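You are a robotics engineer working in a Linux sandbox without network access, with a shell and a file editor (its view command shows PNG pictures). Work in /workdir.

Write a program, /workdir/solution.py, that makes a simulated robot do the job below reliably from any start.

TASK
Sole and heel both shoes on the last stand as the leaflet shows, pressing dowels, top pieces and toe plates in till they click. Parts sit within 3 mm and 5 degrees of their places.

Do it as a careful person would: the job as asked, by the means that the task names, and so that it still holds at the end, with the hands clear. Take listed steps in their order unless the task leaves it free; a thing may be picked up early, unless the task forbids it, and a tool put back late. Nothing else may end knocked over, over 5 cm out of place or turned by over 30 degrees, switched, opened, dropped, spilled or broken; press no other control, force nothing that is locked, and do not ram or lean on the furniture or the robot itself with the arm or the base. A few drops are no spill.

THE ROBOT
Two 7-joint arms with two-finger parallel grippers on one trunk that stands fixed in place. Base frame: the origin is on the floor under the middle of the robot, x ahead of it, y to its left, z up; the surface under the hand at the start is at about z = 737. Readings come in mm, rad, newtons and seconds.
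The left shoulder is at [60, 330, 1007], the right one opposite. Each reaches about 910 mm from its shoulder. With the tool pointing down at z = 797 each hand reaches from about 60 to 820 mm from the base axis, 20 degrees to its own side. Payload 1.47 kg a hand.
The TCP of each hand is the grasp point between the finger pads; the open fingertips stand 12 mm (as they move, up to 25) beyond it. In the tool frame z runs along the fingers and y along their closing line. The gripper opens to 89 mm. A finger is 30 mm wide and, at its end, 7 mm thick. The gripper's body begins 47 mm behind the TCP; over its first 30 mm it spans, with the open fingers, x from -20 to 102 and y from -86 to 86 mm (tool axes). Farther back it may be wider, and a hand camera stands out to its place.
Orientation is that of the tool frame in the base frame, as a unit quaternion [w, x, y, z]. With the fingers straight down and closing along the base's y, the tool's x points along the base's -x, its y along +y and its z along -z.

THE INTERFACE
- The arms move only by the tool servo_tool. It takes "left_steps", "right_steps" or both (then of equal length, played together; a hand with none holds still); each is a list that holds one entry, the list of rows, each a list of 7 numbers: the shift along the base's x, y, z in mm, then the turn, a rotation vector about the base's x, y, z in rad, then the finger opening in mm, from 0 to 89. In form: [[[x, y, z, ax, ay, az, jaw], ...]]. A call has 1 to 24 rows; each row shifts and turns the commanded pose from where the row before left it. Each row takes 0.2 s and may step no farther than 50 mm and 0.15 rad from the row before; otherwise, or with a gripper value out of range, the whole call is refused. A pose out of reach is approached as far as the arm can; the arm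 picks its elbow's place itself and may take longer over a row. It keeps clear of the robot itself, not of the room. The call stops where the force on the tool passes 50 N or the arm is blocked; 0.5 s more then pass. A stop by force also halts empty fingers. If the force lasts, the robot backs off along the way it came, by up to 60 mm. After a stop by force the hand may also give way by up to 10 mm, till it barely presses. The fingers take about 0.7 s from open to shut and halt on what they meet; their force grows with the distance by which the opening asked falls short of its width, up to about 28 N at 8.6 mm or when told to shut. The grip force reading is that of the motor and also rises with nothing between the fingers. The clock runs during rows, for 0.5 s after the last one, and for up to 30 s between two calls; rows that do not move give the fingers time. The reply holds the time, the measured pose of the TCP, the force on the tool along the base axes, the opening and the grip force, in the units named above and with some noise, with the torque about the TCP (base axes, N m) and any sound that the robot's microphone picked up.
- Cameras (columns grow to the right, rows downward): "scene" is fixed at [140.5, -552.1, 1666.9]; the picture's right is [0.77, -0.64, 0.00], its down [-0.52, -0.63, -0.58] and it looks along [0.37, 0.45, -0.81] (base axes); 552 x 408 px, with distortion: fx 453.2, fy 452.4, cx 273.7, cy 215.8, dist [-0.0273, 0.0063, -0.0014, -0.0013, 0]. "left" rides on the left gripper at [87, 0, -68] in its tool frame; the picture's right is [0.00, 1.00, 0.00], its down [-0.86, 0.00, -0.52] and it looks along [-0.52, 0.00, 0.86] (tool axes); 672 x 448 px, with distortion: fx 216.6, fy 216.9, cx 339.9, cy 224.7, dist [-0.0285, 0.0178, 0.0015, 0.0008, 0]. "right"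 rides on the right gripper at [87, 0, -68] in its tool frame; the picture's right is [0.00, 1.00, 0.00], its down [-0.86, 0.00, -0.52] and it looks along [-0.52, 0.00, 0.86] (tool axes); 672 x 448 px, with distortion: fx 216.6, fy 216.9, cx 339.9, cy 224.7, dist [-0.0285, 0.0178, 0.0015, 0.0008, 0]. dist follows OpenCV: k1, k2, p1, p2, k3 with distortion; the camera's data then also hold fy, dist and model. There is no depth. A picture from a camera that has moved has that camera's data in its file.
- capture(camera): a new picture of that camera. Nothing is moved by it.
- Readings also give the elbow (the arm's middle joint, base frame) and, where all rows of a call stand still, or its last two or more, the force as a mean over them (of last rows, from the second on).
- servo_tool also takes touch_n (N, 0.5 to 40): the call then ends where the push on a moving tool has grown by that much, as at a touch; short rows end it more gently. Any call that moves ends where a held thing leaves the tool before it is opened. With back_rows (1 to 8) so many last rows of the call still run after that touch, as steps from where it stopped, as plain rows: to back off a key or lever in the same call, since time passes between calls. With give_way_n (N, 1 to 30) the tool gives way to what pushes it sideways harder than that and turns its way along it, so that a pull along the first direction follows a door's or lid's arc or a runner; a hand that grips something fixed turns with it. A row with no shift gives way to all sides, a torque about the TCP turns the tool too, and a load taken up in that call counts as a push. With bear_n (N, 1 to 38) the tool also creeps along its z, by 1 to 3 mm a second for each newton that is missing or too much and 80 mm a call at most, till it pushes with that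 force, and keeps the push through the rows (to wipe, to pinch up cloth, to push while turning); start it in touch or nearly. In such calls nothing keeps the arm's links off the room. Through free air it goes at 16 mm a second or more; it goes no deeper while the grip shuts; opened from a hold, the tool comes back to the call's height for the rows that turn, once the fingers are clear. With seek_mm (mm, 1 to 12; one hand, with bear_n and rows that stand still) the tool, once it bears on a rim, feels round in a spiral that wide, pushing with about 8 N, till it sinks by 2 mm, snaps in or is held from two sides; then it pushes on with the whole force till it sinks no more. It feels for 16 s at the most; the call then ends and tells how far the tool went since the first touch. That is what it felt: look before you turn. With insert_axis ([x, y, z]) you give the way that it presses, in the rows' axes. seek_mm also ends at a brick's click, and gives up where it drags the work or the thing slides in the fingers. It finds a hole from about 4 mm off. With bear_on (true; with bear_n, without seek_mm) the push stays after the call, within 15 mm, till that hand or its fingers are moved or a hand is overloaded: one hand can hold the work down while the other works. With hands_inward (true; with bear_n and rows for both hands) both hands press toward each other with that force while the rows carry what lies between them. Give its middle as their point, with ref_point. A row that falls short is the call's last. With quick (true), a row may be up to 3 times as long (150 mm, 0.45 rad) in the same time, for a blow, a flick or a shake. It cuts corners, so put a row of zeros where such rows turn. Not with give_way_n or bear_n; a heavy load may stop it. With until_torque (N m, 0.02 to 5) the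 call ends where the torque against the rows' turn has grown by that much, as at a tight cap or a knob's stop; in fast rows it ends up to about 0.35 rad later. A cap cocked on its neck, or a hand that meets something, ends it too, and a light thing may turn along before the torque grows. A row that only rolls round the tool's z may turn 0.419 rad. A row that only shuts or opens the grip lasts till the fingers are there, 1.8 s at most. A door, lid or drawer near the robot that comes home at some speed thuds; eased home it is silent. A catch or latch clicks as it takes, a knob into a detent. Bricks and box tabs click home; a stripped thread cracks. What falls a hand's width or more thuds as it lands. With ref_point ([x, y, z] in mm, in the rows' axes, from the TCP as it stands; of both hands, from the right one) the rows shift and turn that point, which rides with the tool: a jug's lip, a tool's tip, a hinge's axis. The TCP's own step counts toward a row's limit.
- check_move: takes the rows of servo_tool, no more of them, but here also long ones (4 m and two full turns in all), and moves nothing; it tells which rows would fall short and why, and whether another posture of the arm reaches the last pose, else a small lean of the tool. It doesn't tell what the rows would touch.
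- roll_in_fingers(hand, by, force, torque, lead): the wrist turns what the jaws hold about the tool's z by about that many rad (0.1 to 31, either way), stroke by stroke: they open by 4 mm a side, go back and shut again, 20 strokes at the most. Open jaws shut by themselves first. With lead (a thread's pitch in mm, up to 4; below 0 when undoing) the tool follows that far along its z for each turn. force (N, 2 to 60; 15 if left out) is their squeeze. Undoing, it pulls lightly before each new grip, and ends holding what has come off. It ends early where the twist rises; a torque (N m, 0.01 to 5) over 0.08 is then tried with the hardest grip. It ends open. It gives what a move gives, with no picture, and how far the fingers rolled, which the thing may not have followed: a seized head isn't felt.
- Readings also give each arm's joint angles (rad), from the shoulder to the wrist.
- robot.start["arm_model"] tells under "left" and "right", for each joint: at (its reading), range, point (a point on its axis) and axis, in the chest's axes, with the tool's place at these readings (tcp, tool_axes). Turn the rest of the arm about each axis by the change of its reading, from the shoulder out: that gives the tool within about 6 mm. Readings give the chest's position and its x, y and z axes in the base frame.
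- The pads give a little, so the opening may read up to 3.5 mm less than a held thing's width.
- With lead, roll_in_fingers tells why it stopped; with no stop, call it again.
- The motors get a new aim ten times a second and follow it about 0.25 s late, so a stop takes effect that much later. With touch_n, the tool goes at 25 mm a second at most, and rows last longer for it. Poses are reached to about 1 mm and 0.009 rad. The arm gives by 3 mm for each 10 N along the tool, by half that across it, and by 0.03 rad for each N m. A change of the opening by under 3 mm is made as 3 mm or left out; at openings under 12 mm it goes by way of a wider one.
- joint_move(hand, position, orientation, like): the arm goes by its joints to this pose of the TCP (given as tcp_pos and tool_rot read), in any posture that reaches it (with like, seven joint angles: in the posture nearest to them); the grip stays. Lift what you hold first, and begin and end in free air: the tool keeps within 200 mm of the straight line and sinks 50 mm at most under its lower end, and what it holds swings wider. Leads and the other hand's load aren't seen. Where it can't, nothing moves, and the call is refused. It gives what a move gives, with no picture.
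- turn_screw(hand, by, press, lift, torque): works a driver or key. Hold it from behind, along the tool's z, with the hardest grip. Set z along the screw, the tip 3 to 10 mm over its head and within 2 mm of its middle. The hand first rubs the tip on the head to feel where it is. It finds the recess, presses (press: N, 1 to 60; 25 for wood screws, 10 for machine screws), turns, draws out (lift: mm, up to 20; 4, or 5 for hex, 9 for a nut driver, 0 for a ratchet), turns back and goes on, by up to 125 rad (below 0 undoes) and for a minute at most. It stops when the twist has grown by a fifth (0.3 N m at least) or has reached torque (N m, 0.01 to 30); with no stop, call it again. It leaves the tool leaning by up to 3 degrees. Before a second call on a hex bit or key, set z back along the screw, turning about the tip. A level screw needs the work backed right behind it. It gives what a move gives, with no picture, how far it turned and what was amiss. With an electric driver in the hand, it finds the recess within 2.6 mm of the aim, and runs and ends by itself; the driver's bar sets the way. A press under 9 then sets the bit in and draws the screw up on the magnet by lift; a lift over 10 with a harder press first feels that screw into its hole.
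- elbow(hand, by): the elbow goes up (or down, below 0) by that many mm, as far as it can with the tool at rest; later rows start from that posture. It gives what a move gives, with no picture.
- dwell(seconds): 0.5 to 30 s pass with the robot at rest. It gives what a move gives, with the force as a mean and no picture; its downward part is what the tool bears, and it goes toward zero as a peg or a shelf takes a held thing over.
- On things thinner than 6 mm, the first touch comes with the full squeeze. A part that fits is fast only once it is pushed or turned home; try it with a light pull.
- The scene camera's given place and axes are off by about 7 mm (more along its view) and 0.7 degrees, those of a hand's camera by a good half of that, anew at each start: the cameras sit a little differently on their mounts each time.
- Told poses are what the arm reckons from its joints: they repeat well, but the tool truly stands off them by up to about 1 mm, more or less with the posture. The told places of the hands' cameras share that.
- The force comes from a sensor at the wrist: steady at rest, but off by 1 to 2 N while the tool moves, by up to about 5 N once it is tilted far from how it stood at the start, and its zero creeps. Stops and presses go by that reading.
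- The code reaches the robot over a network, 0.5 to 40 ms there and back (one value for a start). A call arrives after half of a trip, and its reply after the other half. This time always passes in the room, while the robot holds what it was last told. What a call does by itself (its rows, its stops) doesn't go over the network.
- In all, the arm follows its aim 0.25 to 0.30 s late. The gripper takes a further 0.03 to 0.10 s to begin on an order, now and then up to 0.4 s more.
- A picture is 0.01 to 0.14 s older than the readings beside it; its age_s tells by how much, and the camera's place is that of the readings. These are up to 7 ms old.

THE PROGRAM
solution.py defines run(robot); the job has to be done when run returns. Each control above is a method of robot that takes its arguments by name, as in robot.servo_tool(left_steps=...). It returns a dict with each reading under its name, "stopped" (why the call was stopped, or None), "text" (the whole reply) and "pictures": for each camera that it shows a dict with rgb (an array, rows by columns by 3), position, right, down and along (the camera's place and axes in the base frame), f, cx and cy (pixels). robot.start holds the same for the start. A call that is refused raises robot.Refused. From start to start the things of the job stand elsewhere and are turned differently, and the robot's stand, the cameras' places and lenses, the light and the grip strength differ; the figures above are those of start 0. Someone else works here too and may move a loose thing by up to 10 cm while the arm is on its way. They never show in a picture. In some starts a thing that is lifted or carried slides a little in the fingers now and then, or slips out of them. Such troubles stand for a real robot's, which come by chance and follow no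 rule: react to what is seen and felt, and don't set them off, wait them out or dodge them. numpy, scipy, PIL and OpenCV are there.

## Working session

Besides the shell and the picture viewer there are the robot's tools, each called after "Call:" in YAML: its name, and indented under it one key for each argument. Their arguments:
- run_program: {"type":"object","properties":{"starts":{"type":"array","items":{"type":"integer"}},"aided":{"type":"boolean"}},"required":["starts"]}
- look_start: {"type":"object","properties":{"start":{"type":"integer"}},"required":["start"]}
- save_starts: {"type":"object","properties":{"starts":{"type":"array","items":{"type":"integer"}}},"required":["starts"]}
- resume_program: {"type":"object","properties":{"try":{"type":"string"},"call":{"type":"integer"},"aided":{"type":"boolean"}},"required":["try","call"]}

Start 0 reads:
clock: 0.0
left_tcp_pos: [381.0, 89.0, 1107.0]
left_tool_rot: [0.0, 0.001, 1.0, 0.0]
left_contact_force: [0.0, 0.0, 0.0]
left_ft_torque: [0.0, 0.0, 0.0]
left_opening: 88.8
left_grip_force: 0.0
left_joint angles: [0.855, -0.257, -0.18, 1.902, -0.045, 1.492, -2.457]
left_elbow: [51.1, 355.1, 1304.2]
right_tcp_pos: [407.0, -219.5, 1071.6]
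right_tool_rot: [-0.001, 0.001, 1.0, -0.001]
right_contact_force: [0.0, 0.0, 0.0]
right_ft_torque: [0.0, 0.0, 0.0]
right_opening: 88.8
right_grip_force: 0.1
right_joint angles: [1.131, -0.508, -0.634, 2.11, -0.293, 1.461, -2.546]
right_elbow: [43.0, -439.0, 1283.8]
chest position: [0.1, -0.0, 1007.0]
chest axes: [[1.0, -0.0004, 0.0], [0.0004, 1.0, 0.0], [0.0, 0.0, 1.0]]
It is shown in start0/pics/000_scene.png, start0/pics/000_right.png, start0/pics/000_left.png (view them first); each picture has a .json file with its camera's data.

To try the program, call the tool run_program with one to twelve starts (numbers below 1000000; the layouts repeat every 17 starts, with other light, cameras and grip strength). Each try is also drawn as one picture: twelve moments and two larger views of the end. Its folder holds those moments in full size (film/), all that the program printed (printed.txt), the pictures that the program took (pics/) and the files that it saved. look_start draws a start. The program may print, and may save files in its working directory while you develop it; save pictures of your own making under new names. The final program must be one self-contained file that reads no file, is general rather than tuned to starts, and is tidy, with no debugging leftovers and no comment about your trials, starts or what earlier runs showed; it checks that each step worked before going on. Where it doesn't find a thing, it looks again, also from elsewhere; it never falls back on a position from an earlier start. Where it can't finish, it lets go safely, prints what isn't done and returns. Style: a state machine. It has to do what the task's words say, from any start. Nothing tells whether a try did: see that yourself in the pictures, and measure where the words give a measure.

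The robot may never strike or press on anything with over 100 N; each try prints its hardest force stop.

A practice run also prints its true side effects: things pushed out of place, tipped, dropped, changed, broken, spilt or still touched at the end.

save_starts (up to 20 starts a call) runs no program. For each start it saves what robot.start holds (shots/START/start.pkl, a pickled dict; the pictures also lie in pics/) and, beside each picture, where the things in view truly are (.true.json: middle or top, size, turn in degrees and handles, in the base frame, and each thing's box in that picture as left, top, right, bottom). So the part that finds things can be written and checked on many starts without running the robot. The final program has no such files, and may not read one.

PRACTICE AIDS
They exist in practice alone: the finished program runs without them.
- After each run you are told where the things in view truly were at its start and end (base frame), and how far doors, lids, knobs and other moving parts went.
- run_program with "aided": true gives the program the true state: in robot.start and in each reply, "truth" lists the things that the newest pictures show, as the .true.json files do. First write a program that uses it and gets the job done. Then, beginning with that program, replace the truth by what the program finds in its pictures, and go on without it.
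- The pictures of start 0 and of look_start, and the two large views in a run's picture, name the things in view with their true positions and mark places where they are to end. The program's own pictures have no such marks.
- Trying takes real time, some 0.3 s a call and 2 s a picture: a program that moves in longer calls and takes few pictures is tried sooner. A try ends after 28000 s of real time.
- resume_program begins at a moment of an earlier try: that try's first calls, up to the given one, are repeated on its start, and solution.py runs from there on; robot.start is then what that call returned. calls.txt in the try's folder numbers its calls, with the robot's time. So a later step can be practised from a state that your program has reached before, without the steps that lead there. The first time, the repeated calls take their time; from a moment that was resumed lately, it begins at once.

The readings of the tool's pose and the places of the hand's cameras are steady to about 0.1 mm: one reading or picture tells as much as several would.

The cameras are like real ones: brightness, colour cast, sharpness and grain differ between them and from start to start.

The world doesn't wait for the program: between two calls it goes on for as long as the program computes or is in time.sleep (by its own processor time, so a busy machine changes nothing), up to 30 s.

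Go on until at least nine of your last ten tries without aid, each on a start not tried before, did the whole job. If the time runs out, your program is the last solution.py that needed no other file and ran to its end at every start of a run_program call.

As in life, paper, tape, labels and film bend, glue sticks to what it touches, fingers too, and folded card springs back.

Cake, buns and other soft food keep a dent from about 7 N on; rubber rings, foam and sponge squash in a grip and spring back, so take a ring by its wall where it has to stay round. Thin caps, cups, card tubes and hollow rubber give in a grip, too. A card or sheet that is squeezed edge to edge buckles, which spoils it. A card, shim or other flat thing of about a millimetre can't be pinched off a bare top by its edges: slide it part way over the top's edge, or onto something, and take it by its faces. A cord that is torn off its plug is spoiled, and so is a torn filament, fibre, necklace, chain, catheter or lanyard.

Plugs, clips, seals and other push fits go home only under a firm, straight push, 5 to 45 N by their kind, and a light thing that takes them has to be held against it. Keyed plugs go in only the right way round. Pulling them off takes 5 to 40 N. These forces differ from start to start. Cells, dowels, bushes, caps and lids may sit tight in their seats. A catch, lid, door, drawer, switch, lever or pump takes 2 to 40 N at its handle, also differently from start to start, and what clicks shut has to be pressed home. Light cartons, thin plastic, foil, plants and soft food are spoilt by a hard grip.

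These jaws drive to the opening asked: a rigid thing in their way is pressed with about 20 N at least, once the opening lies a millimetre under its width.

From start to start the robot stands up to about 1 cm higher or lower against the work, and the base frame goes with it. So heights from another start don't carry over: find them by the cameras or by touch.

```bash
cd /workdir; ls -laR . | head -50; cat start0/pics/*.json
```

```text
.:
total 16
drwxr-xr-x  4 agent agent 4096 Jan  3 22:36 .
drwxr-xr-x 22 root  root  4096 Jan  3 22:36 ..
drwxr-xr-x  2 agent agent 4096 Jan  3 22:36 pics
drwxr-xr-x  3 agent agent 4096 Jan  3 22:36 start0

./pics:
total 8
drwxr-xr-x 2 agent agent 4096 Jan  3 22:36 .
drwxr-xr-x 4 agent agent 4096 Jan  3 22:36 ..

./start0:
total 12
drwxr-xr-x 3 agent agent 4096 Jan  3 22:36 .
drwxr-xr-x 4 agent agent 4096 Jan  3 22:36 ..
drwxr-xr-x 2 agent agent 4096 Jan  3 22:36 pics

./start0/pics:
total 1136
drwxr-xr-x 2 agent agent   4096 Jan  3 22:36 .
drwxr-xr-x 3 agent agent   4096 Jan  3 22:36 ..
-rw-r--r-- 1 agent agent    266 Jan  1  1970 000_left.json
-rw-r--r-- 1 agent agent 433844 Jan  1  1970 000_left.png
-rw-r--r-- 1 agent agent    270 Jan  1  1970 000_right.json
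-rw-r--r-- 1 agent agent 386221 Jan  1  1970 000_right.png
-rw-r--r-- 1 agent agent    276 Jan  1  1970 000_scene.json
-rw-r--r-- 1 agent agent 318116 Jan  1  1970 000_scene.png
{"position": [295.8, 89.2, 1175.7], "right": [0.0007, 1.0, 0.0004], "down": [0.8563, -0.0008, 0.5164], "along": [0.5164, 0.0, -0.8563], "f": 216.6, "cx": 339.9, "cy": 224.7, "fy": 216.9, "dist": [-0.0285, 0.0178, 0.0015, 0.0008, 0], "model": "radial", "age_s": 0.02}{"position": [319.5, -219.3, 1138.5], "right": [0.0007, 1.0, -0.0011], "down": [0.8576, -0.0, 0.5143], "along": [0.5143, -0.0013, -0.8576], "f": 216.6, "cx": 339.9, "cy": 224.7, "fy": 216.9, "dist": [-0.0285, 0.0178, 0.0015, 0.0008, 0], "model": "radial", "age_s": 0.04}{"position": [140.5, -552.1, 1666.9], "right": [0.771, -0.6368, 0.0], "down": [-0.5173, -0.6263, -0.5833], "along": [0.3714, 0.4497, -0.8123], "f": 453.2, "cx": 273.7, "cy": 215.8, "fy": 452.4, "dist": [-0.0273, 0.0063, -0.0014, -0.0013, 0], "model": "radial", "age_s": 0.084}
```

View /workdir/start0/pics/000_scene.png

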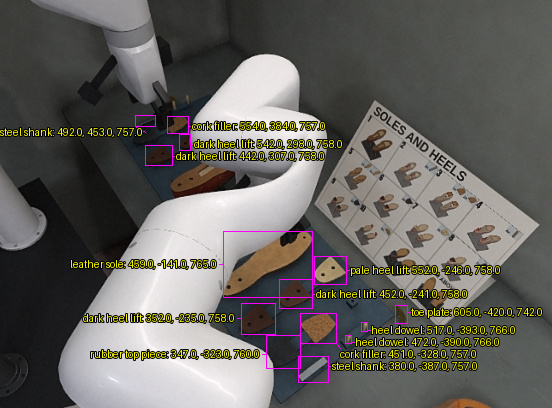

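View /workdir/start0/pics/000_right.png

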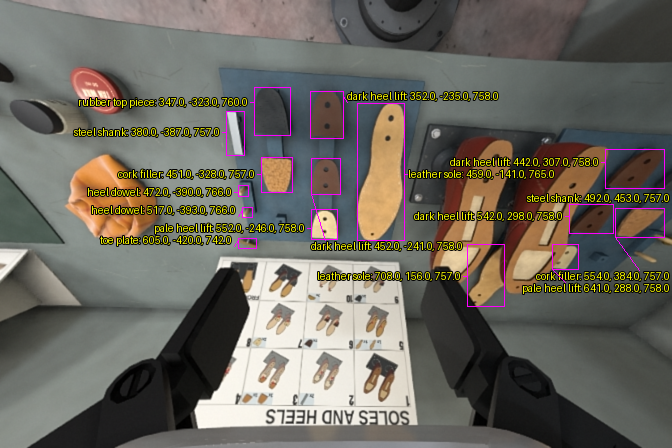

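View /workdir/start0/pics/000_left.png

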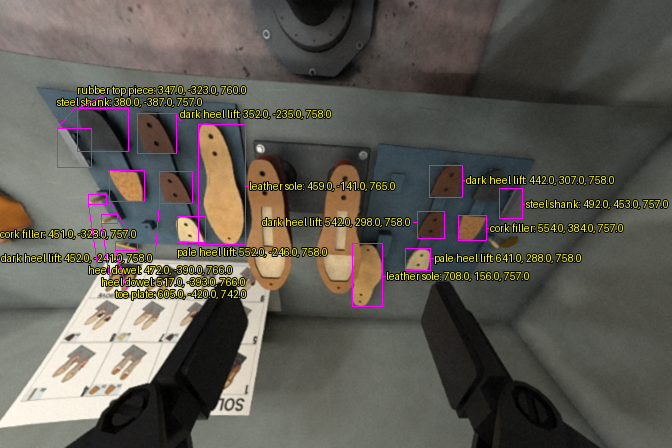

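Call:
save_starts:
  starts: [0,1,2,3,4,5,6,7,8,9,10,11,12,13,14,15,16]

```text
shots/0: start.pkl, pics/000_scene.true.json, pics/000_right.true.json, pics/000_left.true.json
shots/1: start.pkl, pics/000_scene.true.json, pics/000_right.true.json, pics/000_left.true.json
shots/2: start.pkl, pics/000_scene.true.json, pics/000_right.true.json, pics/000_left.true.json
shots/3: start.pkl, pics/000_scene.true.json, pics/000_right.true.json, pics/000_left.true.json
shots/4: start.pkl, pics/000_scene.true.json, pics/000_right.true.json, pics/000_left.true.json
shots/5: start.pkl, pics/000_scene.true.json, pics/000_right.true.json, pics/000_left.true.json
shots/6: start.pkl, pics/000_scene.true.json, pics/000_right.true.json, pics/000_left.true.json
shots/7: start.pkl, pics/000_scene.true.json, pics/000_right.true.json, pics/000_left.true.json
shots/8: start.pkl, pics/000_scene.true.json, pics/000_right.true.json, pics/000_left.true.json
shots/9: start.pkl, pics/000_scene.true.json, pics/000_right.true.json, pics/000_left.true.json
shots/10: start.pkl, pics/000_scene.true.json, pics/000_right.true.json, pics/000_left.true.json
shots/11: start.pkl, pics/000_scene.true.json, pics/000_right.true.json, pics/000_left.true.json
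shots/12: start.pkl, pics/000_scene.true.json, pics/000_right.true.json, pics/000_left.true.json
shots/13: start.pkl, pics/000_scene.true.json, pics/000_right.true.json, pics/000_left.true.json
shots/14: start.pkl, pics/000_scene.true.json, pics/000_right.true.json, pics/000_left.true.json
shots/15: start.pkl, pics/000_scene.true.json, pics/000_right.true.json, pics/000_left.true.json
shots/16: start.pkl, pics/000_scene.true.json, pics/000_right.true.json, pics/000_left.true.json
```

```bash
cd /workdir; nproc; free -g; python3 -c "import cv2, scipy, numpy; print(cv2.__version__, scipy.__version__, numpy.__version__)"; pip list 2>/dev/null | head -50
```

```text
2
               total        used        free      shared  buff/cache   available
Mem:               3           0           3           0           0           3
Swap:              0           0           0
4.12.0 1.16.1 2.3.5
```

```bash
cd /workdir; ls shots/0 shots/0/pics; for f in shots/0/pics/*.true.json; do echo $f; cat $f; echo; done; python3 -c "
import pickle
d=pickle.load(open('shots/0/start.pkl','rb'))
for k,v in d.items():
    if k=='pictures':
        for c,p in v.items(): print(c,{a:(b if a!='rgb' else b.shape) for a,b in p.items()})
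    else: print(k,v)
"
```

```text
shots/0:
pics
start.pkl

shots/0/pics:
000_left.json
000_left.png
000_left.true.json
000_right.json
000_right.png
000_right.true.json
000_scene.json
000_scene.png
000_scene.true.json
shots/0/pics/000_left.true.json
{"time_s": 0.0, "things": [{"name": "steel shank", "centre": [380.0, -387.0, 757.0], "size": [67.0, 15.0, 4.0], "yaw": -3.0, "tilt": 0, "foot_top_z": [755.0, 759.0], "box": [57, 128, 91, 167]}, {"name": "cork filler", "centre": [451.0, -328.0, 757.0], "size": [62.0, 52.0, 4.0], "yaw": -3.0, "tilt": 0, "foot_top_z": [755.0, 759.0], "box": [109, 170, 144, 201]}, {"name": "leather sole", "centre": [459.0, -141.0, 765.0], "size": [245.0, 78.0, 20.0], "yaw": -3.0, "tilt": 0, "foot_top_z": [755.0, 775.0], "box": [198, 124, 245, 244]}, {"name": "dark heel lift", "centre": [352.0, -235.0, 758.0], "size": [64.0, 54.0, 6.0], "yaw": -3.0, "tilt": 0, "foot_top_z": [755.0, 761.0], "box": [137, 113, 176, 153]}, {"name": "pale heel lift", "centre": [552.0, -246.0, 758.0], "size": [64.0, 54.0, 6.0], "yaw": -3.0, "tilt": 0, "foot_top_z": [755.0, 761.0], "box": [177, 216, 205, 242]}, {"name": "dark heel lift", "centre": [452.0, -241.0, 758.0], "size": [64.0, 54.0, 6.0], "yaw": -3.0, "tilt": 0, "foot_top_z": [755.0, 761.0], "box": [159, 171, 192, 203]}, {"name": "steel shank", "centre": [492.0, 453.0, 757.0], "size": [67.0, 15.0, 4.0], "yaw": -5.0, "tilt": 0, "foot_top_z": [755.0, 759.0], "box": [499, 188, 522, 218]}, {"name": "cork filler", "centre": [554.0, 384.0, 757.0], "size": [62.0, 52.0, 4.0], "yaw": -5.0, "tilt": 0, "foot_top_z": [755.0, 759.0], "box": [458, 215, 486, 240]}, {"name": "leather sole", "centre": [708.0, 156.0, 757.0], "size": [245.0, 78.0, 20.0], "yaw": 176.0, "tilt": 12, "foot_top_z": [733.0, 782.0], "box": [352, 243, 382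, 306]}, {"name": "dark heel lift", "centre": [442.0, 307.0, 758.0], "size": [64.0, 54.0, 6.0], "yaw": -5.0, "tilt": 0, "foot_top_z": [755.0, 761.0], "box": [429, 165, 462, 197]}, {"name": "pale heel lift", "centre": [641.0, 288.0, 758.0], "size": [64.0, 54.0, 6.0], "yaw": -5.0, "tilt": 0, "foot_top_z": [755.0, 761.0], "box": [405, 248, 430, 270]}, {"name": "dark heel lift", "centre": [542.0, 298.0, 758.0], "size": [64.0, 54.0, 6.0], "yaw": -5.0, "tilt": 0, "foot_top_z": [755.0, 761.0], "box": [417, 211, 444, 238]}, {"name": "heel dowel", "centre": [472.0, -390.0, 766.0], "size": [8.0, 8.0, 40.0], "yaw": -3.0, "tilt": 0, "foot_top_z": [746.0, 786.0], "box": [88, 194, 106, 204]}, {"name": "heel dowel", "centre": [517.0, -393.0, 766.0], "size": [8.0, 8.0, 40.0], "yaw": -3.0, "tilt": 0, "foot_top_z": [746.0, 786.0], "box": [101, 214, 117, 223]}, {"name": "rubber top piece", "centre": [347.0, -323.0, 760.0], "size": [64.0, 54.0, 9.0], "yaw": -3.0, "tilt": 0, "foot_top_z": [755.0, 764.0], "box": [77, 108, 128, 151]}, {"name": "toe plate", "centre": [605.0, -420.0, 742.0], "size": [21.0, 40.0, 16.0], "yaw": -34.0, "tilt": 49, "foot_top_z": [728.0, 757.0], "box": [115, 241, 137, 250]}]}
shots/0/pics/000_right.true.json
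{"time_s": 0.0, "things": [{"name": "steel shank", "centre": [380.0, -387.0, 757.0], "size": [67.0, 15.0, 4.0], "yaw": -3.0, "tilt": 0, "foot_top_z": [755.0, 759.0], "box": [226, 111, 244, 155]}, {"name": "cork filler", "centre": [451.0, -328.0, 757.0], "size": [62.0, 52.0, 4.0], "yaw": -3.0, "tilt": 0, "foot_top_z": [755.0, 759.0], "box": [261, 157, 292, 192]}, {"name": "leather sole", "centre": [459.0, -141.0, 765.0], "size": [245.0, 78.0, 20.0], "yaw": -3.0, "tilt": 0, "foot_top_z": [755.0, 775.0], "box": [357, 103, 404, 240]}, {"name": "dark heel lift", "centre": [352.0, -235.0, 758.0], "size": [64.0, 54.0, 6.0], "yaw": -3.0, "tilt": 0, "foot_top_z": [755.0, 761.0], "box": [310, 91, 343, 138]}, {"name": "pale heel lift", "centre": [552.0, -246.0, 758.0], "size": [64.0, 54.0, 6.0], "yaw": -3.0, "tilt": 0, "foot_top_z": [755.0, 761.0], "box": [311, 209, 337, 239]}, {"name": "dark heel lift", "centre": [452.0, -241.0, 758.0], "size": [64.0, 54.0, 6.0], "yaw": -3.0, "tilt": 0, "foot_top_z": [755.0, 761.0], "box": [311, 158, 340, 194]}, {"name": "steel shank", "centre": [492.0, 453.0, 757.0], "size": [67.0, 15.0, 4.0], "yaw": -5.0, "tilt": 0, "foot_top_z": [755.0, 759.0], "box": [682, 196, 699, 211]}, {"name": "cork filler", "centre": [554.0, 384.0, 757.0], "size": [62.0, 52.0, 4.0], "yaw": -5.0, "tilt": 0, "foot_top_z": [755.0, 759.0], "box": [615, 208, 664, 237]}, {"name": "leather sole", "centre": [708.0, 156.0, 757.0], "size": [245.0, 78.0, 20.0], "yaw": 176.0, "tilt": 12, "foot_top_z": [733.0, 782.0], "box": [467, 244, 504, 306]}, {"name": "dark heel lift", "centre": [442.0, 307.0, 758.0], "size": [64.0, 54.0, 6.0], "yaw": -5.0, "tilt": 0, "foot_top_z": [755.0, 761.0], "box": [605, 149, 664, 188]}, {"name": "pale heel lift", "centre": [641.0, 288.0, 758.0], "size": [64.0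, 54.0, 6.0], "yaw": -5.0, "tilt": 0, "foot_top_z": [755.0, 761.0], "box": [552, 244, 578, 269]}, {"name": "dark heel lift", "centre": [542.0, 298.0, 758.0], "size": [64.0, 54.0, 6.0], "yaw": -5.0, "tilt": 0, "foot_top_z": [755.0, 761.0], "box": [569, 204, 613, 233]}, {"name": "heel dowel", "centre": [472.0, -390.0, 766.0], "size": [8.0, 8.0, 40.0], "yaw": -3.0, "tilt": 0, "foot_top_z": [746.0, 786.0], "box": [238, 185, 248, 196]}, {"name": "heel dowel", "centre": [517.0, -393.0, 766.0], "size": [8.0, 8.0, 40.0], "yaw": -3.0, "tilt": 0, "foot_top_z": [746.0, 786.0], "box": [242, 207, 252, 217]}, {"name": "rubber top piece", "centre": [347.0, -323.0, 760.0], "size": [64.0, 54.0, 9.0], "yaw": -3.0, "tilt": 0, "foot_top_z": [755.0, 764.0], "box": [254, 87, 290, 135]}, {"name": "toe plate", "centre": [605.0, -420.0, 742.0], "size": [21.0, 40.0, 16.0], "yaw": -34.0, "tilt": 49, "foot_top_z": [728.0, 757.0], "box": [238, 238, 256, 248]}]}
shots/0/pics/000_scene.true.json
{"time_s": 0.0, "things": [{"name": "steel shank", "centre": [380.0, -387.0, 757.0], "size": [67.0, 15.0, 4.0], "yaw": -3.0, "tilt": 0, "foot_top_z": [755.0, 759.0], "box": [298, 356, 328, 382]}, {"name": "cork filler", "centre": [451.0, -328.0, 757.0], "size": [62.0, 52.0, 4.0], "yaw": -3.0, "tilt": 0, "foot_top_z": [755.0, 759.0], "box": [300, 313, 336, 343]}, {"name": "leather sole", "centre": [459.0, -141.0, 765.0], "size": [245.0, 78.0, 20.0], "yaw": -3.0, "tilt": 0, "foot_top_z": [755.0, 775.0], "box": [223, 231, 312, 297]}, {"name": "dark heel lift", "centre": [352.0, -235.0, 758.0], "size": [64.0, 54.0, 6.0], "yaw": -3.0, "tilt": 0, "foot_top_z": [755.0, 761.0], "box": [241, 303, 275, 334]}, {"name": "pale heel lift", "centre": [552.0, -246.0, 758.0], "size": [64.0, 54.0, 6.0], "yaw": -3.0, "tilt": 0,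 "foot_top_z": [755.0, 761.0], "box": [314, 256, 346, 284]}, {"name": "dark heel lift", "centre": [452.0, -241.0, 758.0], "size": [64.0, 54.0, 6.0], "yaw": -3.0, "tilt": 0, "foot_top_z": [755.0, 761.0], "box": [279, 279, 312, 308]}, {"name": "steel shank", "centre": [492.0, 453.0, 757.0], "size": [67.0, 15.0, 4.0], "yaw": -5.0, "tilt": 0, "foot_top_z": [755.0, 759.0], "box": [135, 115, 155, 126]}, {"name": "cork filler", "centre": [554.0, 384.0, 757.0], "size": [62.0, 52.0, 4.0], "yaw": -5.0, "tilt": 0, "foot_top_z": [755.0, 759.0], "box": [167, 116, 188, 133]}, {"name": "leather sole", "centre": [708.0, 156.0, 757.0], "size": [245.0, 78.0, 20.0], "yaw": 176.0, "tilt": 12, "foot_top_z": [733.0, 782.0]}, {"name": "dark heel lift", "centre": [442.0, 307.0, 758.0], "size": [64.0, 54.0, 6.0], "yaw": -5.0, "tilt": 0, "foot_top_z": [755.0, 761.0], "box": [145, 145, 172, 165]}, {"name": "pale heel lift", "centre": [641.0, 288.0, 758.0], "size": [64.0, 54.0, 6.0], "yaw": -5.0, "tilt": 0, "foot_top_z": [755.0, 761.0]}, {"name": "dark heel lift", "centre": [542.0, 298.0, 758.0], "size": [64.0, 54.0, 6.0], "yaw": -5.0, "tilt": 0, "foot_top_z": [755.0, 761.0], "box": [179, 134, 190, 150]}, {"name": "heel dowel", "centre": [472.0, -390.0, 766.0], "size": [8.0, 8.0, 40.0], "yaw": -3.0, "tilt": 0, "foot_top_z": [746.0, 786.0], "box": [345, 335, 351, 343]}, {"name": "heel dowel", "centre": [517.0, -393.0, 766.0], "size": [8.0, 8.0, 40.0], "yaw": -3.0, "tilt": 0, "foot_top_z": [746.0, 786.0], "box": [361, 322, 367, 331]}, {"name": "rubber top piece", "centre": [347.0, -323.0, 760.0], "size": [64.0, 54.0, 9.0], "yaw": -3.0, "tilt": 0, "foot_top_z": [755.0, 764.0], "box": [266, 335, 300, 368]}, {"name": "toe plate", "centre": [605.0, -420.0, 742.0], "size": [21.0, 40.0, 16.0], "yaw": -34.0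, "tilt": 49, "foot_top_z": [728.0, 757.0], "box": [395, 305, 407, 323]}]}
stopped None
text clock: 0.0
left_tcp_pos: [381.0, 89.0, 1107.0]
left_tool_rot: [0.0, 0.001, 1.0, 0.0]
left_contact_force: [0.0, 0.0, 0.0]
left_ft_torque: [0.0, 0.0, 0.0]
left_opening: 88.8
left_grip_force: 0.0
left_joint angles: [0.855, -0.257, -0.18, 1.902, -0.045, 1.492, -2.457]
left_elbow: [51.1, 355.1, 1304.2]
right_tcp_pos: [407.0, -219.5, 1071.6]
right_tool_rot: [-0.001, 0.001, 1.0, -0.001]
right_contact_force: [0.0, 0.0, 0.0]
right_ft_torque: [0.0, 0.0, 0.0]
right_opening: 88.8
right_grip_force: 0.1
right_joint angles: [1.131, -0.508, -0.634, 2.11, -0.293, 1.461, -2.546]
right_elbow: [43.0, -439.0, 1283.8]
chest position: [0.1, -0.0, 1007.0]
chest axes: [[1.0, -0.0004, 0.0], [0.0004, 1.0, 0.0], [0.0, 0.0, 1.0]]
clock 0.0
left_tcp_pos [381.0, 89.0, 1107.0]
left_tool_rot [0.0, 0.001, 1.0, 0.0]
left_contact_force [0.0, 0.0, 0.0]
left_ft_torque [0.0, 0.0, 0.0]
left_opening 88.8
left_grip_force 0.0
left_joint angles [0.855, -0.257, -0.18, 1.902, -0.045, 1.492, -2.457]
left_elbow [51.1, 355.1, 1304.2]
right_tcp_pos [407.0, -219.5, 1071.6]
right_tool_rot [-0.001, 0.001, 1.0, -0.001]
right_contact_force [0.0, 0.0, 0.0]
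right_ft_torque [0.0, 0.0, 0.0]
right_opening 88.8
right_grip_force 0.1
right_joint angles [1.131, -0.508, -0.634, 2.11, -0.293, 1.461, -2.546]
right_elbow [43.0, -439.0, 1283.8]
chest position [0.1, -0.0, 1007.0]
chest axes [[1.0, -0.0004, 0.0], [0.0004, 1.0, 0.0], [0.0, 0.0, 1.0]]
scene {'position': array([ 140.5, -552.1, 1666.9]), 'right': array([ 0.771 , -0.6368,  0.    ]), 'down': array([-0.5173, -0.6263, -0.5833]), 'along': array([ 0.3714,  0.4497, -0.8123]), 'f': 453.2, 'cx': 273.7, 'cy': 215.8, 'fy': 452.4, 'dist': array([-0.0273,  0.0063, -0.0014, -0.0013,  0.    ]), 'model': 'radial', 'age_s': 0.084, 'rgb': (408, 552, 3)}
right {'position': array([ 319.5, -219.3, 1138.5]), 'right': array([ 7.0e-04,  1.0e+00, -1.1e-03]), 'down': array([ 0.8576, -0.    ,  0.5143]), 'along': array([ 0.5143, -0.0013, -0.8576]), 'f': 216.6, 'cx': 339.9, 'cy': 224.7, 'fy': 216.9, 'dist': array([-0.0285,  0.0178,  0.0015,  0.0008,  0.    ]), 'model': 'radial', 'age_s': 0.04, 'rgb': (448, 672, 3)}
left {'position': array([ 295.8,   89.2, 1175.7]), 'right': array([7.e-04, 1.e+00, 4.e-04]), 'down': array([ 8.563e-01, -8.000e-04,  5.164e-01]), 'along': array([ 0.5164,  0.    , -0.8563]), 'f': 216.6, 'cx': 339.9, 'cy': 224.7, 'fy': 216.9, 'dist': array([-0.0285,  0.0178,  0.0015,  0.0008,  0.    ]), 'model': 'radial', 'age_s': 0.02, 'rgb': (448, 672, 3)}
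arm_model {'left': {'at': [0.85573, -0.25656, -0.17925, 1.90189, -0.04538, 1.49208, -2.45673], 'range': [[-3.05433, 3.05433], [-2.02458, 2.05949], [-3.05433, 3.05433], [-0.05236, 3.15905], [-3.05433, 3.05433], [-1.65806, 3.10669], [-3.05433, 3.05433]], 'point': [[60.0, 330.0, 0.0], [60.0, 330.0, 0.0], [11.3, 386.1, 283.4], [51.1, 354.5, 296.5], [322.3, 137.2, 346.8], [322.3, 137.2, 346.8], [381.1, 89.1, 249.9]], 'axis': [[0.0, 0.0, -1.0], [0.755, 0.6557, 0.0], [0.1663, -0.1915, -0.9673], [0.6298, 0.7755, -0.0453], [-0.7716, 0.6312, 0.0784], [0.6332, 0.774, 0.0], [-0.0002, 0.0001, 1.0]], 'slides': [False, False, False, False, False, False, False], 'tcp': [381.2, 89.1, 100.1], 'tool_axes': [[-1.0, 0.0008, -0.0002], [0.0008, 1.0, -0.0001], [0.0002, -0.0001, -1.0]]}, 'right': {'at': [1.13115, -0.50719, -0.63321, 2.10993, -0.29409, 1.46067, -2.54591], 'range': [[-3.05433, 3.05433], [-2.02458, 2.05949], [-3.05433, 3.05433], [-0.05236, 3.15905], [-3.05433, 3.05433], [-1.65806, 3.10669], [-3.05433, 3.05433]], 'point': [[60.0, -330.0, 0.0], [60.0, -330.0, 0.0], [-0.6, -458.8, 256.1], [43.3, -438.5, 276.7], [344.7, -261.7, 311.7], [344.7, -261.7, 311.7], [407.4, -219.3, 214.5]], 'axis': [[0.0, 0.0, 1.0], [-0.9049, 0.4256, 0.0], [-0.2067, -0.4395, 0.8741], [-0.5094, 0.8111, 0.2874], [0.823, 0.5568, -0.1129], [-0.5604, 0.8282, -0.0006], [-0.0022, -0.0022, -1.0]], 'slides': [False, False, False, False, False, False, False], 'tcp': [407.1, -219.7, 64.7], 'tool_axes': [[-1.0, 0.0008, 0.0022], [0.0008, 1.0, -0.0022], [-0.0022, -0.0022, -1.0]]}}
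```

```bash
cd /workdir; mkdir -p v; cat > mont.py <<'E'
import sys, cv2, numpy as np
def mont(files, cols, out, scale=1.0):
    ims=[cv2.imread(f) if isinstance(f,str) else f for f in files]
    ims=[cv2.resize(i,None,fx=scale,fy=scale,interpolation=cv2.INTER_CUBIC if scale>1 else cv2.INTER_AREA) for i in ims]
    h=max(i.shape[0] for i in ims); w=max(i.shape[1] for i in ims)
    rows=(len(ims)+cols-1)//cols
    M=np.zeros((rows*h,cols*w,3),np.uint8)
    for k,i in enumerate(ims):
        M[(k//cols)*h:(k//cols)*h+i.shape[0],(k%cols)*w:(k%cols)*w+i.shape[1]]=i
    cv2.imwrite(out,M)
if __name__=='__main__':
    mont(sys.argv[4:],int(sys.argv[2]),sys.argv[1],float(sys.argv[3]))
E
python3 mont.py v/a.png 3 1 shots/{0,1,2,3,4,5,6,7,8}/pics/000_left.png
python3 mont.py v/b.png 3 1 shots/{0,1,2,3,4,5,6,7,8}/pics/000_right.png
python3 mont.py v/c.png 3 1 shots/{0,1,2,3,4,5,6,7,8}/pics/000_scene.png
python3 - <<'E'
import json
for s in range(17):
    T={}
    for c in ['left','right','scene']:
        for t in json.load(open(f'shots/{s}/pics/000_{c}.true.json'))['things']:
            T[(t['name'],tuple(t['centre']))]=t
    print('start',s,len(T))
    if s<6:
      for k in sorted(T,key=lambda k:(k[0],k[1][1])):
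        t=T[k]; print('  ',t['name'],t['centre'],t['size'],t['yaw'],t['tilt'],t['foot_top_z'])
E
```

```text
start 0 16
   cork filler [451.0, -328.0, 757.0] [62.0, 52.0, 4.0] -3.0 0 [755.0, 759.0]
   cork filler [554.0, 384.0, 757.0] [62.0, 52.0, 4.0] -5.0 0 [755.0, 759.0]
   dark heel lift [452.0, -241.0, 758.0] [64.0, 54.0, 6.0] -3.0 0 [755.0, 761.0]
   dark heel lift [352.0, -235.0, 758.0] [64.0, 54.0, 6.0] -3.0 0 [755.0, 761.0]
   dark heel lift [542.0, 298.0, 758.0] [64.0, 54.0, 6.0] -5.0 0 [755.0, 761.0]
   dark heel lift [442.0, 307.0, 758.0] [64.0, 54.0, 6.0] -5.0 0 [755.0, 761.0]
   heel dowel [517.0, -393.0, 766.0] [8.0, 8.0, 40.0] -3.0 0 [746.0, 786.0]
   heel dowel [472.0, -390.0, 766.0] [8.0, 8.0, 40.0] -3.0 0 [746.0, 786.0]
   leather sole [459.0, -141.0, 765.0] [245.0, 78.0, 20.0] -3.0 0 [755.0, 775.0]
   leather sole [708.0, 156.0, 757.0] [245.0, 78.0, 20.0] 176.0 12 [733.0, 782.0]
   pale heel lift [552.0, -246.0, 758.0] [64.0, 54.0, 6.0] -3.0 0 [755.0, 761.0]
   pale heel lift [641.0, 288.0, 758.0] [64.0, 54.0, 6.0] -5.0 0 [755.0, 761.0]
   rubber top piece [347.0, -323.0, 760.0] [64.0, 54.0, 9.0] -3.0 0 [755.0, 764.0]
   steel shank [380.0, -387.0, 757.0] [67.0, 15.0, 4.0] -3.0 0 [755.0, 759.0]
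   steel shank [492.0, 453.0, 757.0] [67.0, 15.0, 4.0] -5.0 0 [755.0, 759.0]
   toe plate [605.0, -420.0, 742.0] [21.0, 40.0, 16.0] -34.0 49 [728.0, 757.0]
start 1 16
   cork filler [410.0, -261.0, 763.0] [62.0, 52.0, 4.0] 2.0 0 [761.0, 765.0]
   cork filler [461.0, 451.0, 763.0] [62.0, 52.0, 4.0] 4.0 0 [761.0, 765.0]
   dark heel lift [304.0, -178.0, 764.0] [64.0, 54.0, 6.0] 2.0 0 [761.0, 767.0]
   dark heel lift [404.0, -175.0, 764.0] [64.0, 54.0, 6.0] 2.0 0 [761.0, 767.0]
   dark heel lift [364.0, 357.0, 764.0] [64.0, 54.0, 6.0] 4.0 0 [761.0, 767.0]
   dark heel lift [464.0, 364.0, 764.0] [64.0, 54.0, 6.0] 4.0 0 [761.0, 767.0]
   heel dowel [437.0, -322.0, 772.0] [8.0, 8.0, 40.0] 2.0 0 [752.0, 792.0]
   heel dowel [482.0, -320.0, 772.0] [8.0, 8.0, 40.0] 2.0 0 [752.0, 792.0]
   leather sole [402.0, -75.0, 771.0] [245.0, 78.0, 20.0] 2.0 0 [761.0, 781.0]
   leather sole [668.0, 162.0, 749.0] [245.0, 78.0, 20.0] 52.0 5 [728.0, 769.0]
   pale heel lift [504.0, -172.0, 764.0] [64.0, 54.0, 6.0] 2.0 0 [761.0, 767.0]
   pale heel lift [563.0, 371.0, 764.0] [64.0, 54.0, 6.0] 4.0 0 [761.0, 767.0]
   rubber top piece [307.0, -266.0, 765.0] [64.0, 54.0, 9.0] 2.0 0 [761.0, 770.0]
   steel shank [345.0, -327.0, 763.0] [67.0, 15.0, 4.0] 2.0 0 [761.0, 765.0]
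   steel shank [390.0, 509.0, 763.0] [67.0, 15.0, 4.0] 4.0 0 [761.0, 765.0]
   toe plate [361.0, -417.0, 751.0] [21.0, 40.0, 16.0] -152.0 0 [743.0, 759.0]
start 2 16
   cork filler [505.0, -451.0, 763.0] [62.0, 52.0, 4.0] 8.0 0 [761.0, 765.0]
   cork filler [493.0, 358.0, 763.0] [62.0, 52.0, 4.0] 10.0 0 [761.0, 764.0]
   dark heel lift [390.0, -379.0, 764.0] [64.0, 54.0, 6.0] 8.0 0 [761.0, 767.0]
   dark heel lift [489.0, -365.0, 764.0] [64.0, 54.0, 6.0] 8.0 0 [761.0, 767.0]
   dark heel lift [406.0, 254.0, 764.0] [64.0, 54.0, 6.0] 10.0 0 [761.0, 767.0]
   dark heel lift [505.0, 272.0, 764.0] [64.0, 54.0, 6.0] 10.0 0 [761.0, 767.0]
   heel dowel [538.0, -508.0, 772.0] [8.0, 8.0, 40.0] 8.0 0 [752.0, 792.0]
   heel dowel [583.0, -502.0, 772.0] [8.0, 8.0, 40.0] 8.0 0 [752.0, 792.0]
   leather sole [477.0, -266.0, 771.0] [245.0, 78.0, 20.0] 8.0 0 [761.0, 781.0]
   leather sole [524.0, 174.0, 771.0] [245.0, 78.0, 20.0] 10.0 0 [761.0, 781.0]
   pale heel lift [588.0, -351.0, 764.0] [64.0, 54.0, 6.0] 8.0 0 [761.0, 767.0]
   pale heel lift [603.0, 289.0, 764.0] [64.0, 54.0, 6.0] 10.0 0 [761.0, 767.0]
   rubber top piece [403.0, -466.0, 765.0] [64.0, 54.0, 9.0] 8.0 0 [761.0, 769.0]
   steel shank [447.0, -523.0, 763.0] [67.0, 15.0, 4.0] 8.0 0 [761.0, 764.0]
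   steel shank [416.0, 408.0, 763.0] [67.0, 15.0, 4.0] 10.0 0 [761.0, 764.0]
   toe plate [633.0, -524.0, 748.0] [21.0, 40.0, 16.0] -65.0 49 [733.0, 763.0]
start 3 16
   cork filler [555.0, -340.0, 768.0] [62.0, 52.0, 4.0] 8.0 0 [766.0, 770.0]
   cork filler [504.0, 426.0, 768.0] [62.0, 52.0, 4.0] 20.0 0 [766.0, 770.0]
   dark heel lift [441.0, -268.0, 769.0] [64.0, 54.0, 6.0] 8.0 0 [766.0, 772.0]
   dark heel lift [540.0, -254.0, 769.0] [64.0, 54.0, 6.0] 8.0 0 [766.0, 772.0]
   dark heel lift [437.0, 309.0, 769.0] [64.0, 54.0, 6.0] 20.0 0 [766.0, 772.0]
   dark heel lift [531.0, 343.0, 769.0] [64.0, 54.0, 6.0] 20.0 0 [766.0, 772.0]
   heel dowel [589.0, -397.0, 777.0] [8.0, 8.0, 40.0] 8.0 0 [757.0, 797.0]
   heel dowel [633.0, -390.0, 777.0] [8.0, 8.0, 40.0] 8.0 0 [757.0, 797.0]
   leather sole [527.0, -155.0, 776.0] [245.0, 78.0, 20.0] 8.0 0 [766.0, 786.0]
   leather sole [567.0, 250.0, 776.0] [245.0, 78.0, 20.0] 20.0 0 [766.0, 786.0]
   pale heel lift [639.0, -240.0, 769.0] [64.0, 54.0, 6.0] 8.0 0 [766.0, 772.0]
   pale heel lift [625.0, 378.0, 769.0] [64.0, 54.0, 6.0] 20.0 0 [766.0, 772.0]
   rubber top piece [453.0, -355.0, 770.0] [64.0, 54.0, 9.0] 8.0 0 [766.0, 775.0]
   steel shank [497.0, -411.0, 768.0] [67.0, 15.0, 4.0] 8.0 0 [766.0, 769.0]
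   steel shank [419.0, 462.0, 768.0] [67.0, 15.0, 4.0] 20.0 0 [766.0, 769.0]
   toe plate [444.0, -495.0, 756.0] [21.0, 40.0, 16.0] 111.0 0 [748.0, 764.0]
start 4 16
   cork filler [484.0, -387.0, 750.0] [62.0, 52.0, 4.0] -7.0 0 [748.0, 752.0]
   cork filler [556.0, 320.0, 750.0] [62.0, 52.0, 4.0] -18.0 0 [748.0, 752.0]
   dark heel lift [490.0, -301.0, 751.0] [64.0, 54.0, 6.0] -7.0 0 [748.0, 754.0]
   dark heel lift [391.0, -289.0, 751.0] [64.0, 54.0, 6.0] -7.0 0 [748.0, 754.0]
   dark heel lift [526.0, 238.0, 751.0] [64.0, 54.0, 6.0] -18.0 0 [748.0, 754.0]
   dark heel lift [431.0, 268.0, 751.0] [64.0, 54.0, 6.0] -18.0 0 [748.0, 754.0]
   heel dowel [546.0, -456.0, 759.0] [8.0, 8.0, 40.0] -7.0 0 [739.0, 779.0]
   heel dowel [501.0, -451.0, 759.0] [8.0, 8.0, 40.0] -7.0 0 [739.0, 779.0]
   leather sole [503.0, -201.0, 758.0] [245.0, 78.0, 20.0] -7.0 0 [748.0, 768.0]
   leather sole [497.0, 142.0, 758.0] [245.0, 78.0, 20.0] -18.0 0 [748.0, 768.0]
   pale heel lift [590.0, -312.0, 751.0] [64.0, 54.0, 6.0] -7.0 0 [748.0, 754.0]
   pale heel lift [621.0, 208.0, 751.0] [64.0, 54.0, 6.0] -18.0 0 [748.0, 754.0]
   rubber top piece [381.0, -376.0, 752.0] [64.0, 54.0, 9.0] -7.0 0 [748.0, 757.0]
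   steel shank [409.0, -442.0, 750.0] [67.0, 15.0, 4.0] -7.0 0 [748.0, 751.0]
   steel shank [511.0, 400.0, 750.0] [67.0, 15.0, 4.0] -18.0 0 [748.0, 751.0]
   toe plate [423.0, -528.0, 738.0] [21.0, 40.0, 16.0] -116.0 0 [730.0, 746.0]
start 5 16
   cork filler [545.0, -377.0, 751.0] [62.0, 52.0, 4.0] 5.0 0 [749.0, 753.0]
   cork filler [619.0, 374.0, 751.0] [62.0, 52.0, 4.0] -10.0 0 [749.0, 753.0]
   dark heel lift [435.0, -299.0, 752.0] [64.0, 54.0, 6.0] 5.0 0 [749.0, 755.0]
   dark heel lift [534.0, -290.0, 752.0] [64.0, 54.0, 6.0] 5.0 0 [749.0, 755.0]
   dark heel lift [600.0, 289.0, 752.0] [64.0, 54.0, 6.0] -10.0 0 [749.0, 755.0]
   dark heel lift [502.0, 307.0, 752.0] [64.0, 54.0, 6.0] -10.0 0 [749.0, 755.0]
   heel dowel [576.0, -435.0, 760.0] [8.0, 8.0, 40.0] 5.0 0 [740.0, 780.0]
   heel dowel [621.0, -431.0, 760.0] [8.0, 8.0, 40.0] 5.0 0 [740.0, 780.0]
   leather sole [527.0, -190.0, 759.0] [245.0, 78.0, 20.0] 5.0 0 [749.0, 769.0]
   leather sole [749.0, 155.0, 752.0] [245.0, 78.0, 20.0] -179.0 6 [730.0, 775.0]
   pale heel lift [634.0, -281.0, 752.0] [64.0, 54.0, 6.0] 5.0 0 [749.0, 755.0]
   pale heel lift [699.0, 271.0, 752.0] [64.0, 54.0, 6.0] -10.0 0 [749.0, 755.0]
   rubber top piece [442.0, -387.0, 754.0] [64.0, 54.0, 9.0] 5.0 0 [749.0, 758.0]
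   steel shank [484.0, -445.0, 751.0] [67.0, 15.0, 4.0] 5.0 0 [749.0, 753.0]
   steel shank [564.0, 448.0, 751.0] [67.0, 15.0, 4.0] -10.0 0 [749.0, 753.0]
   toe plate [543.0, -504.0, 739.0] [21.0, 40.0, 16.0] 148.0 0 [731.0, 748.0]
start 6 16
start 7 16
start 8 16
start 9 16
start 10 16
start 11 16
start 12 16
start 13 16
start 14 16
start 15 16
start 16 16
```

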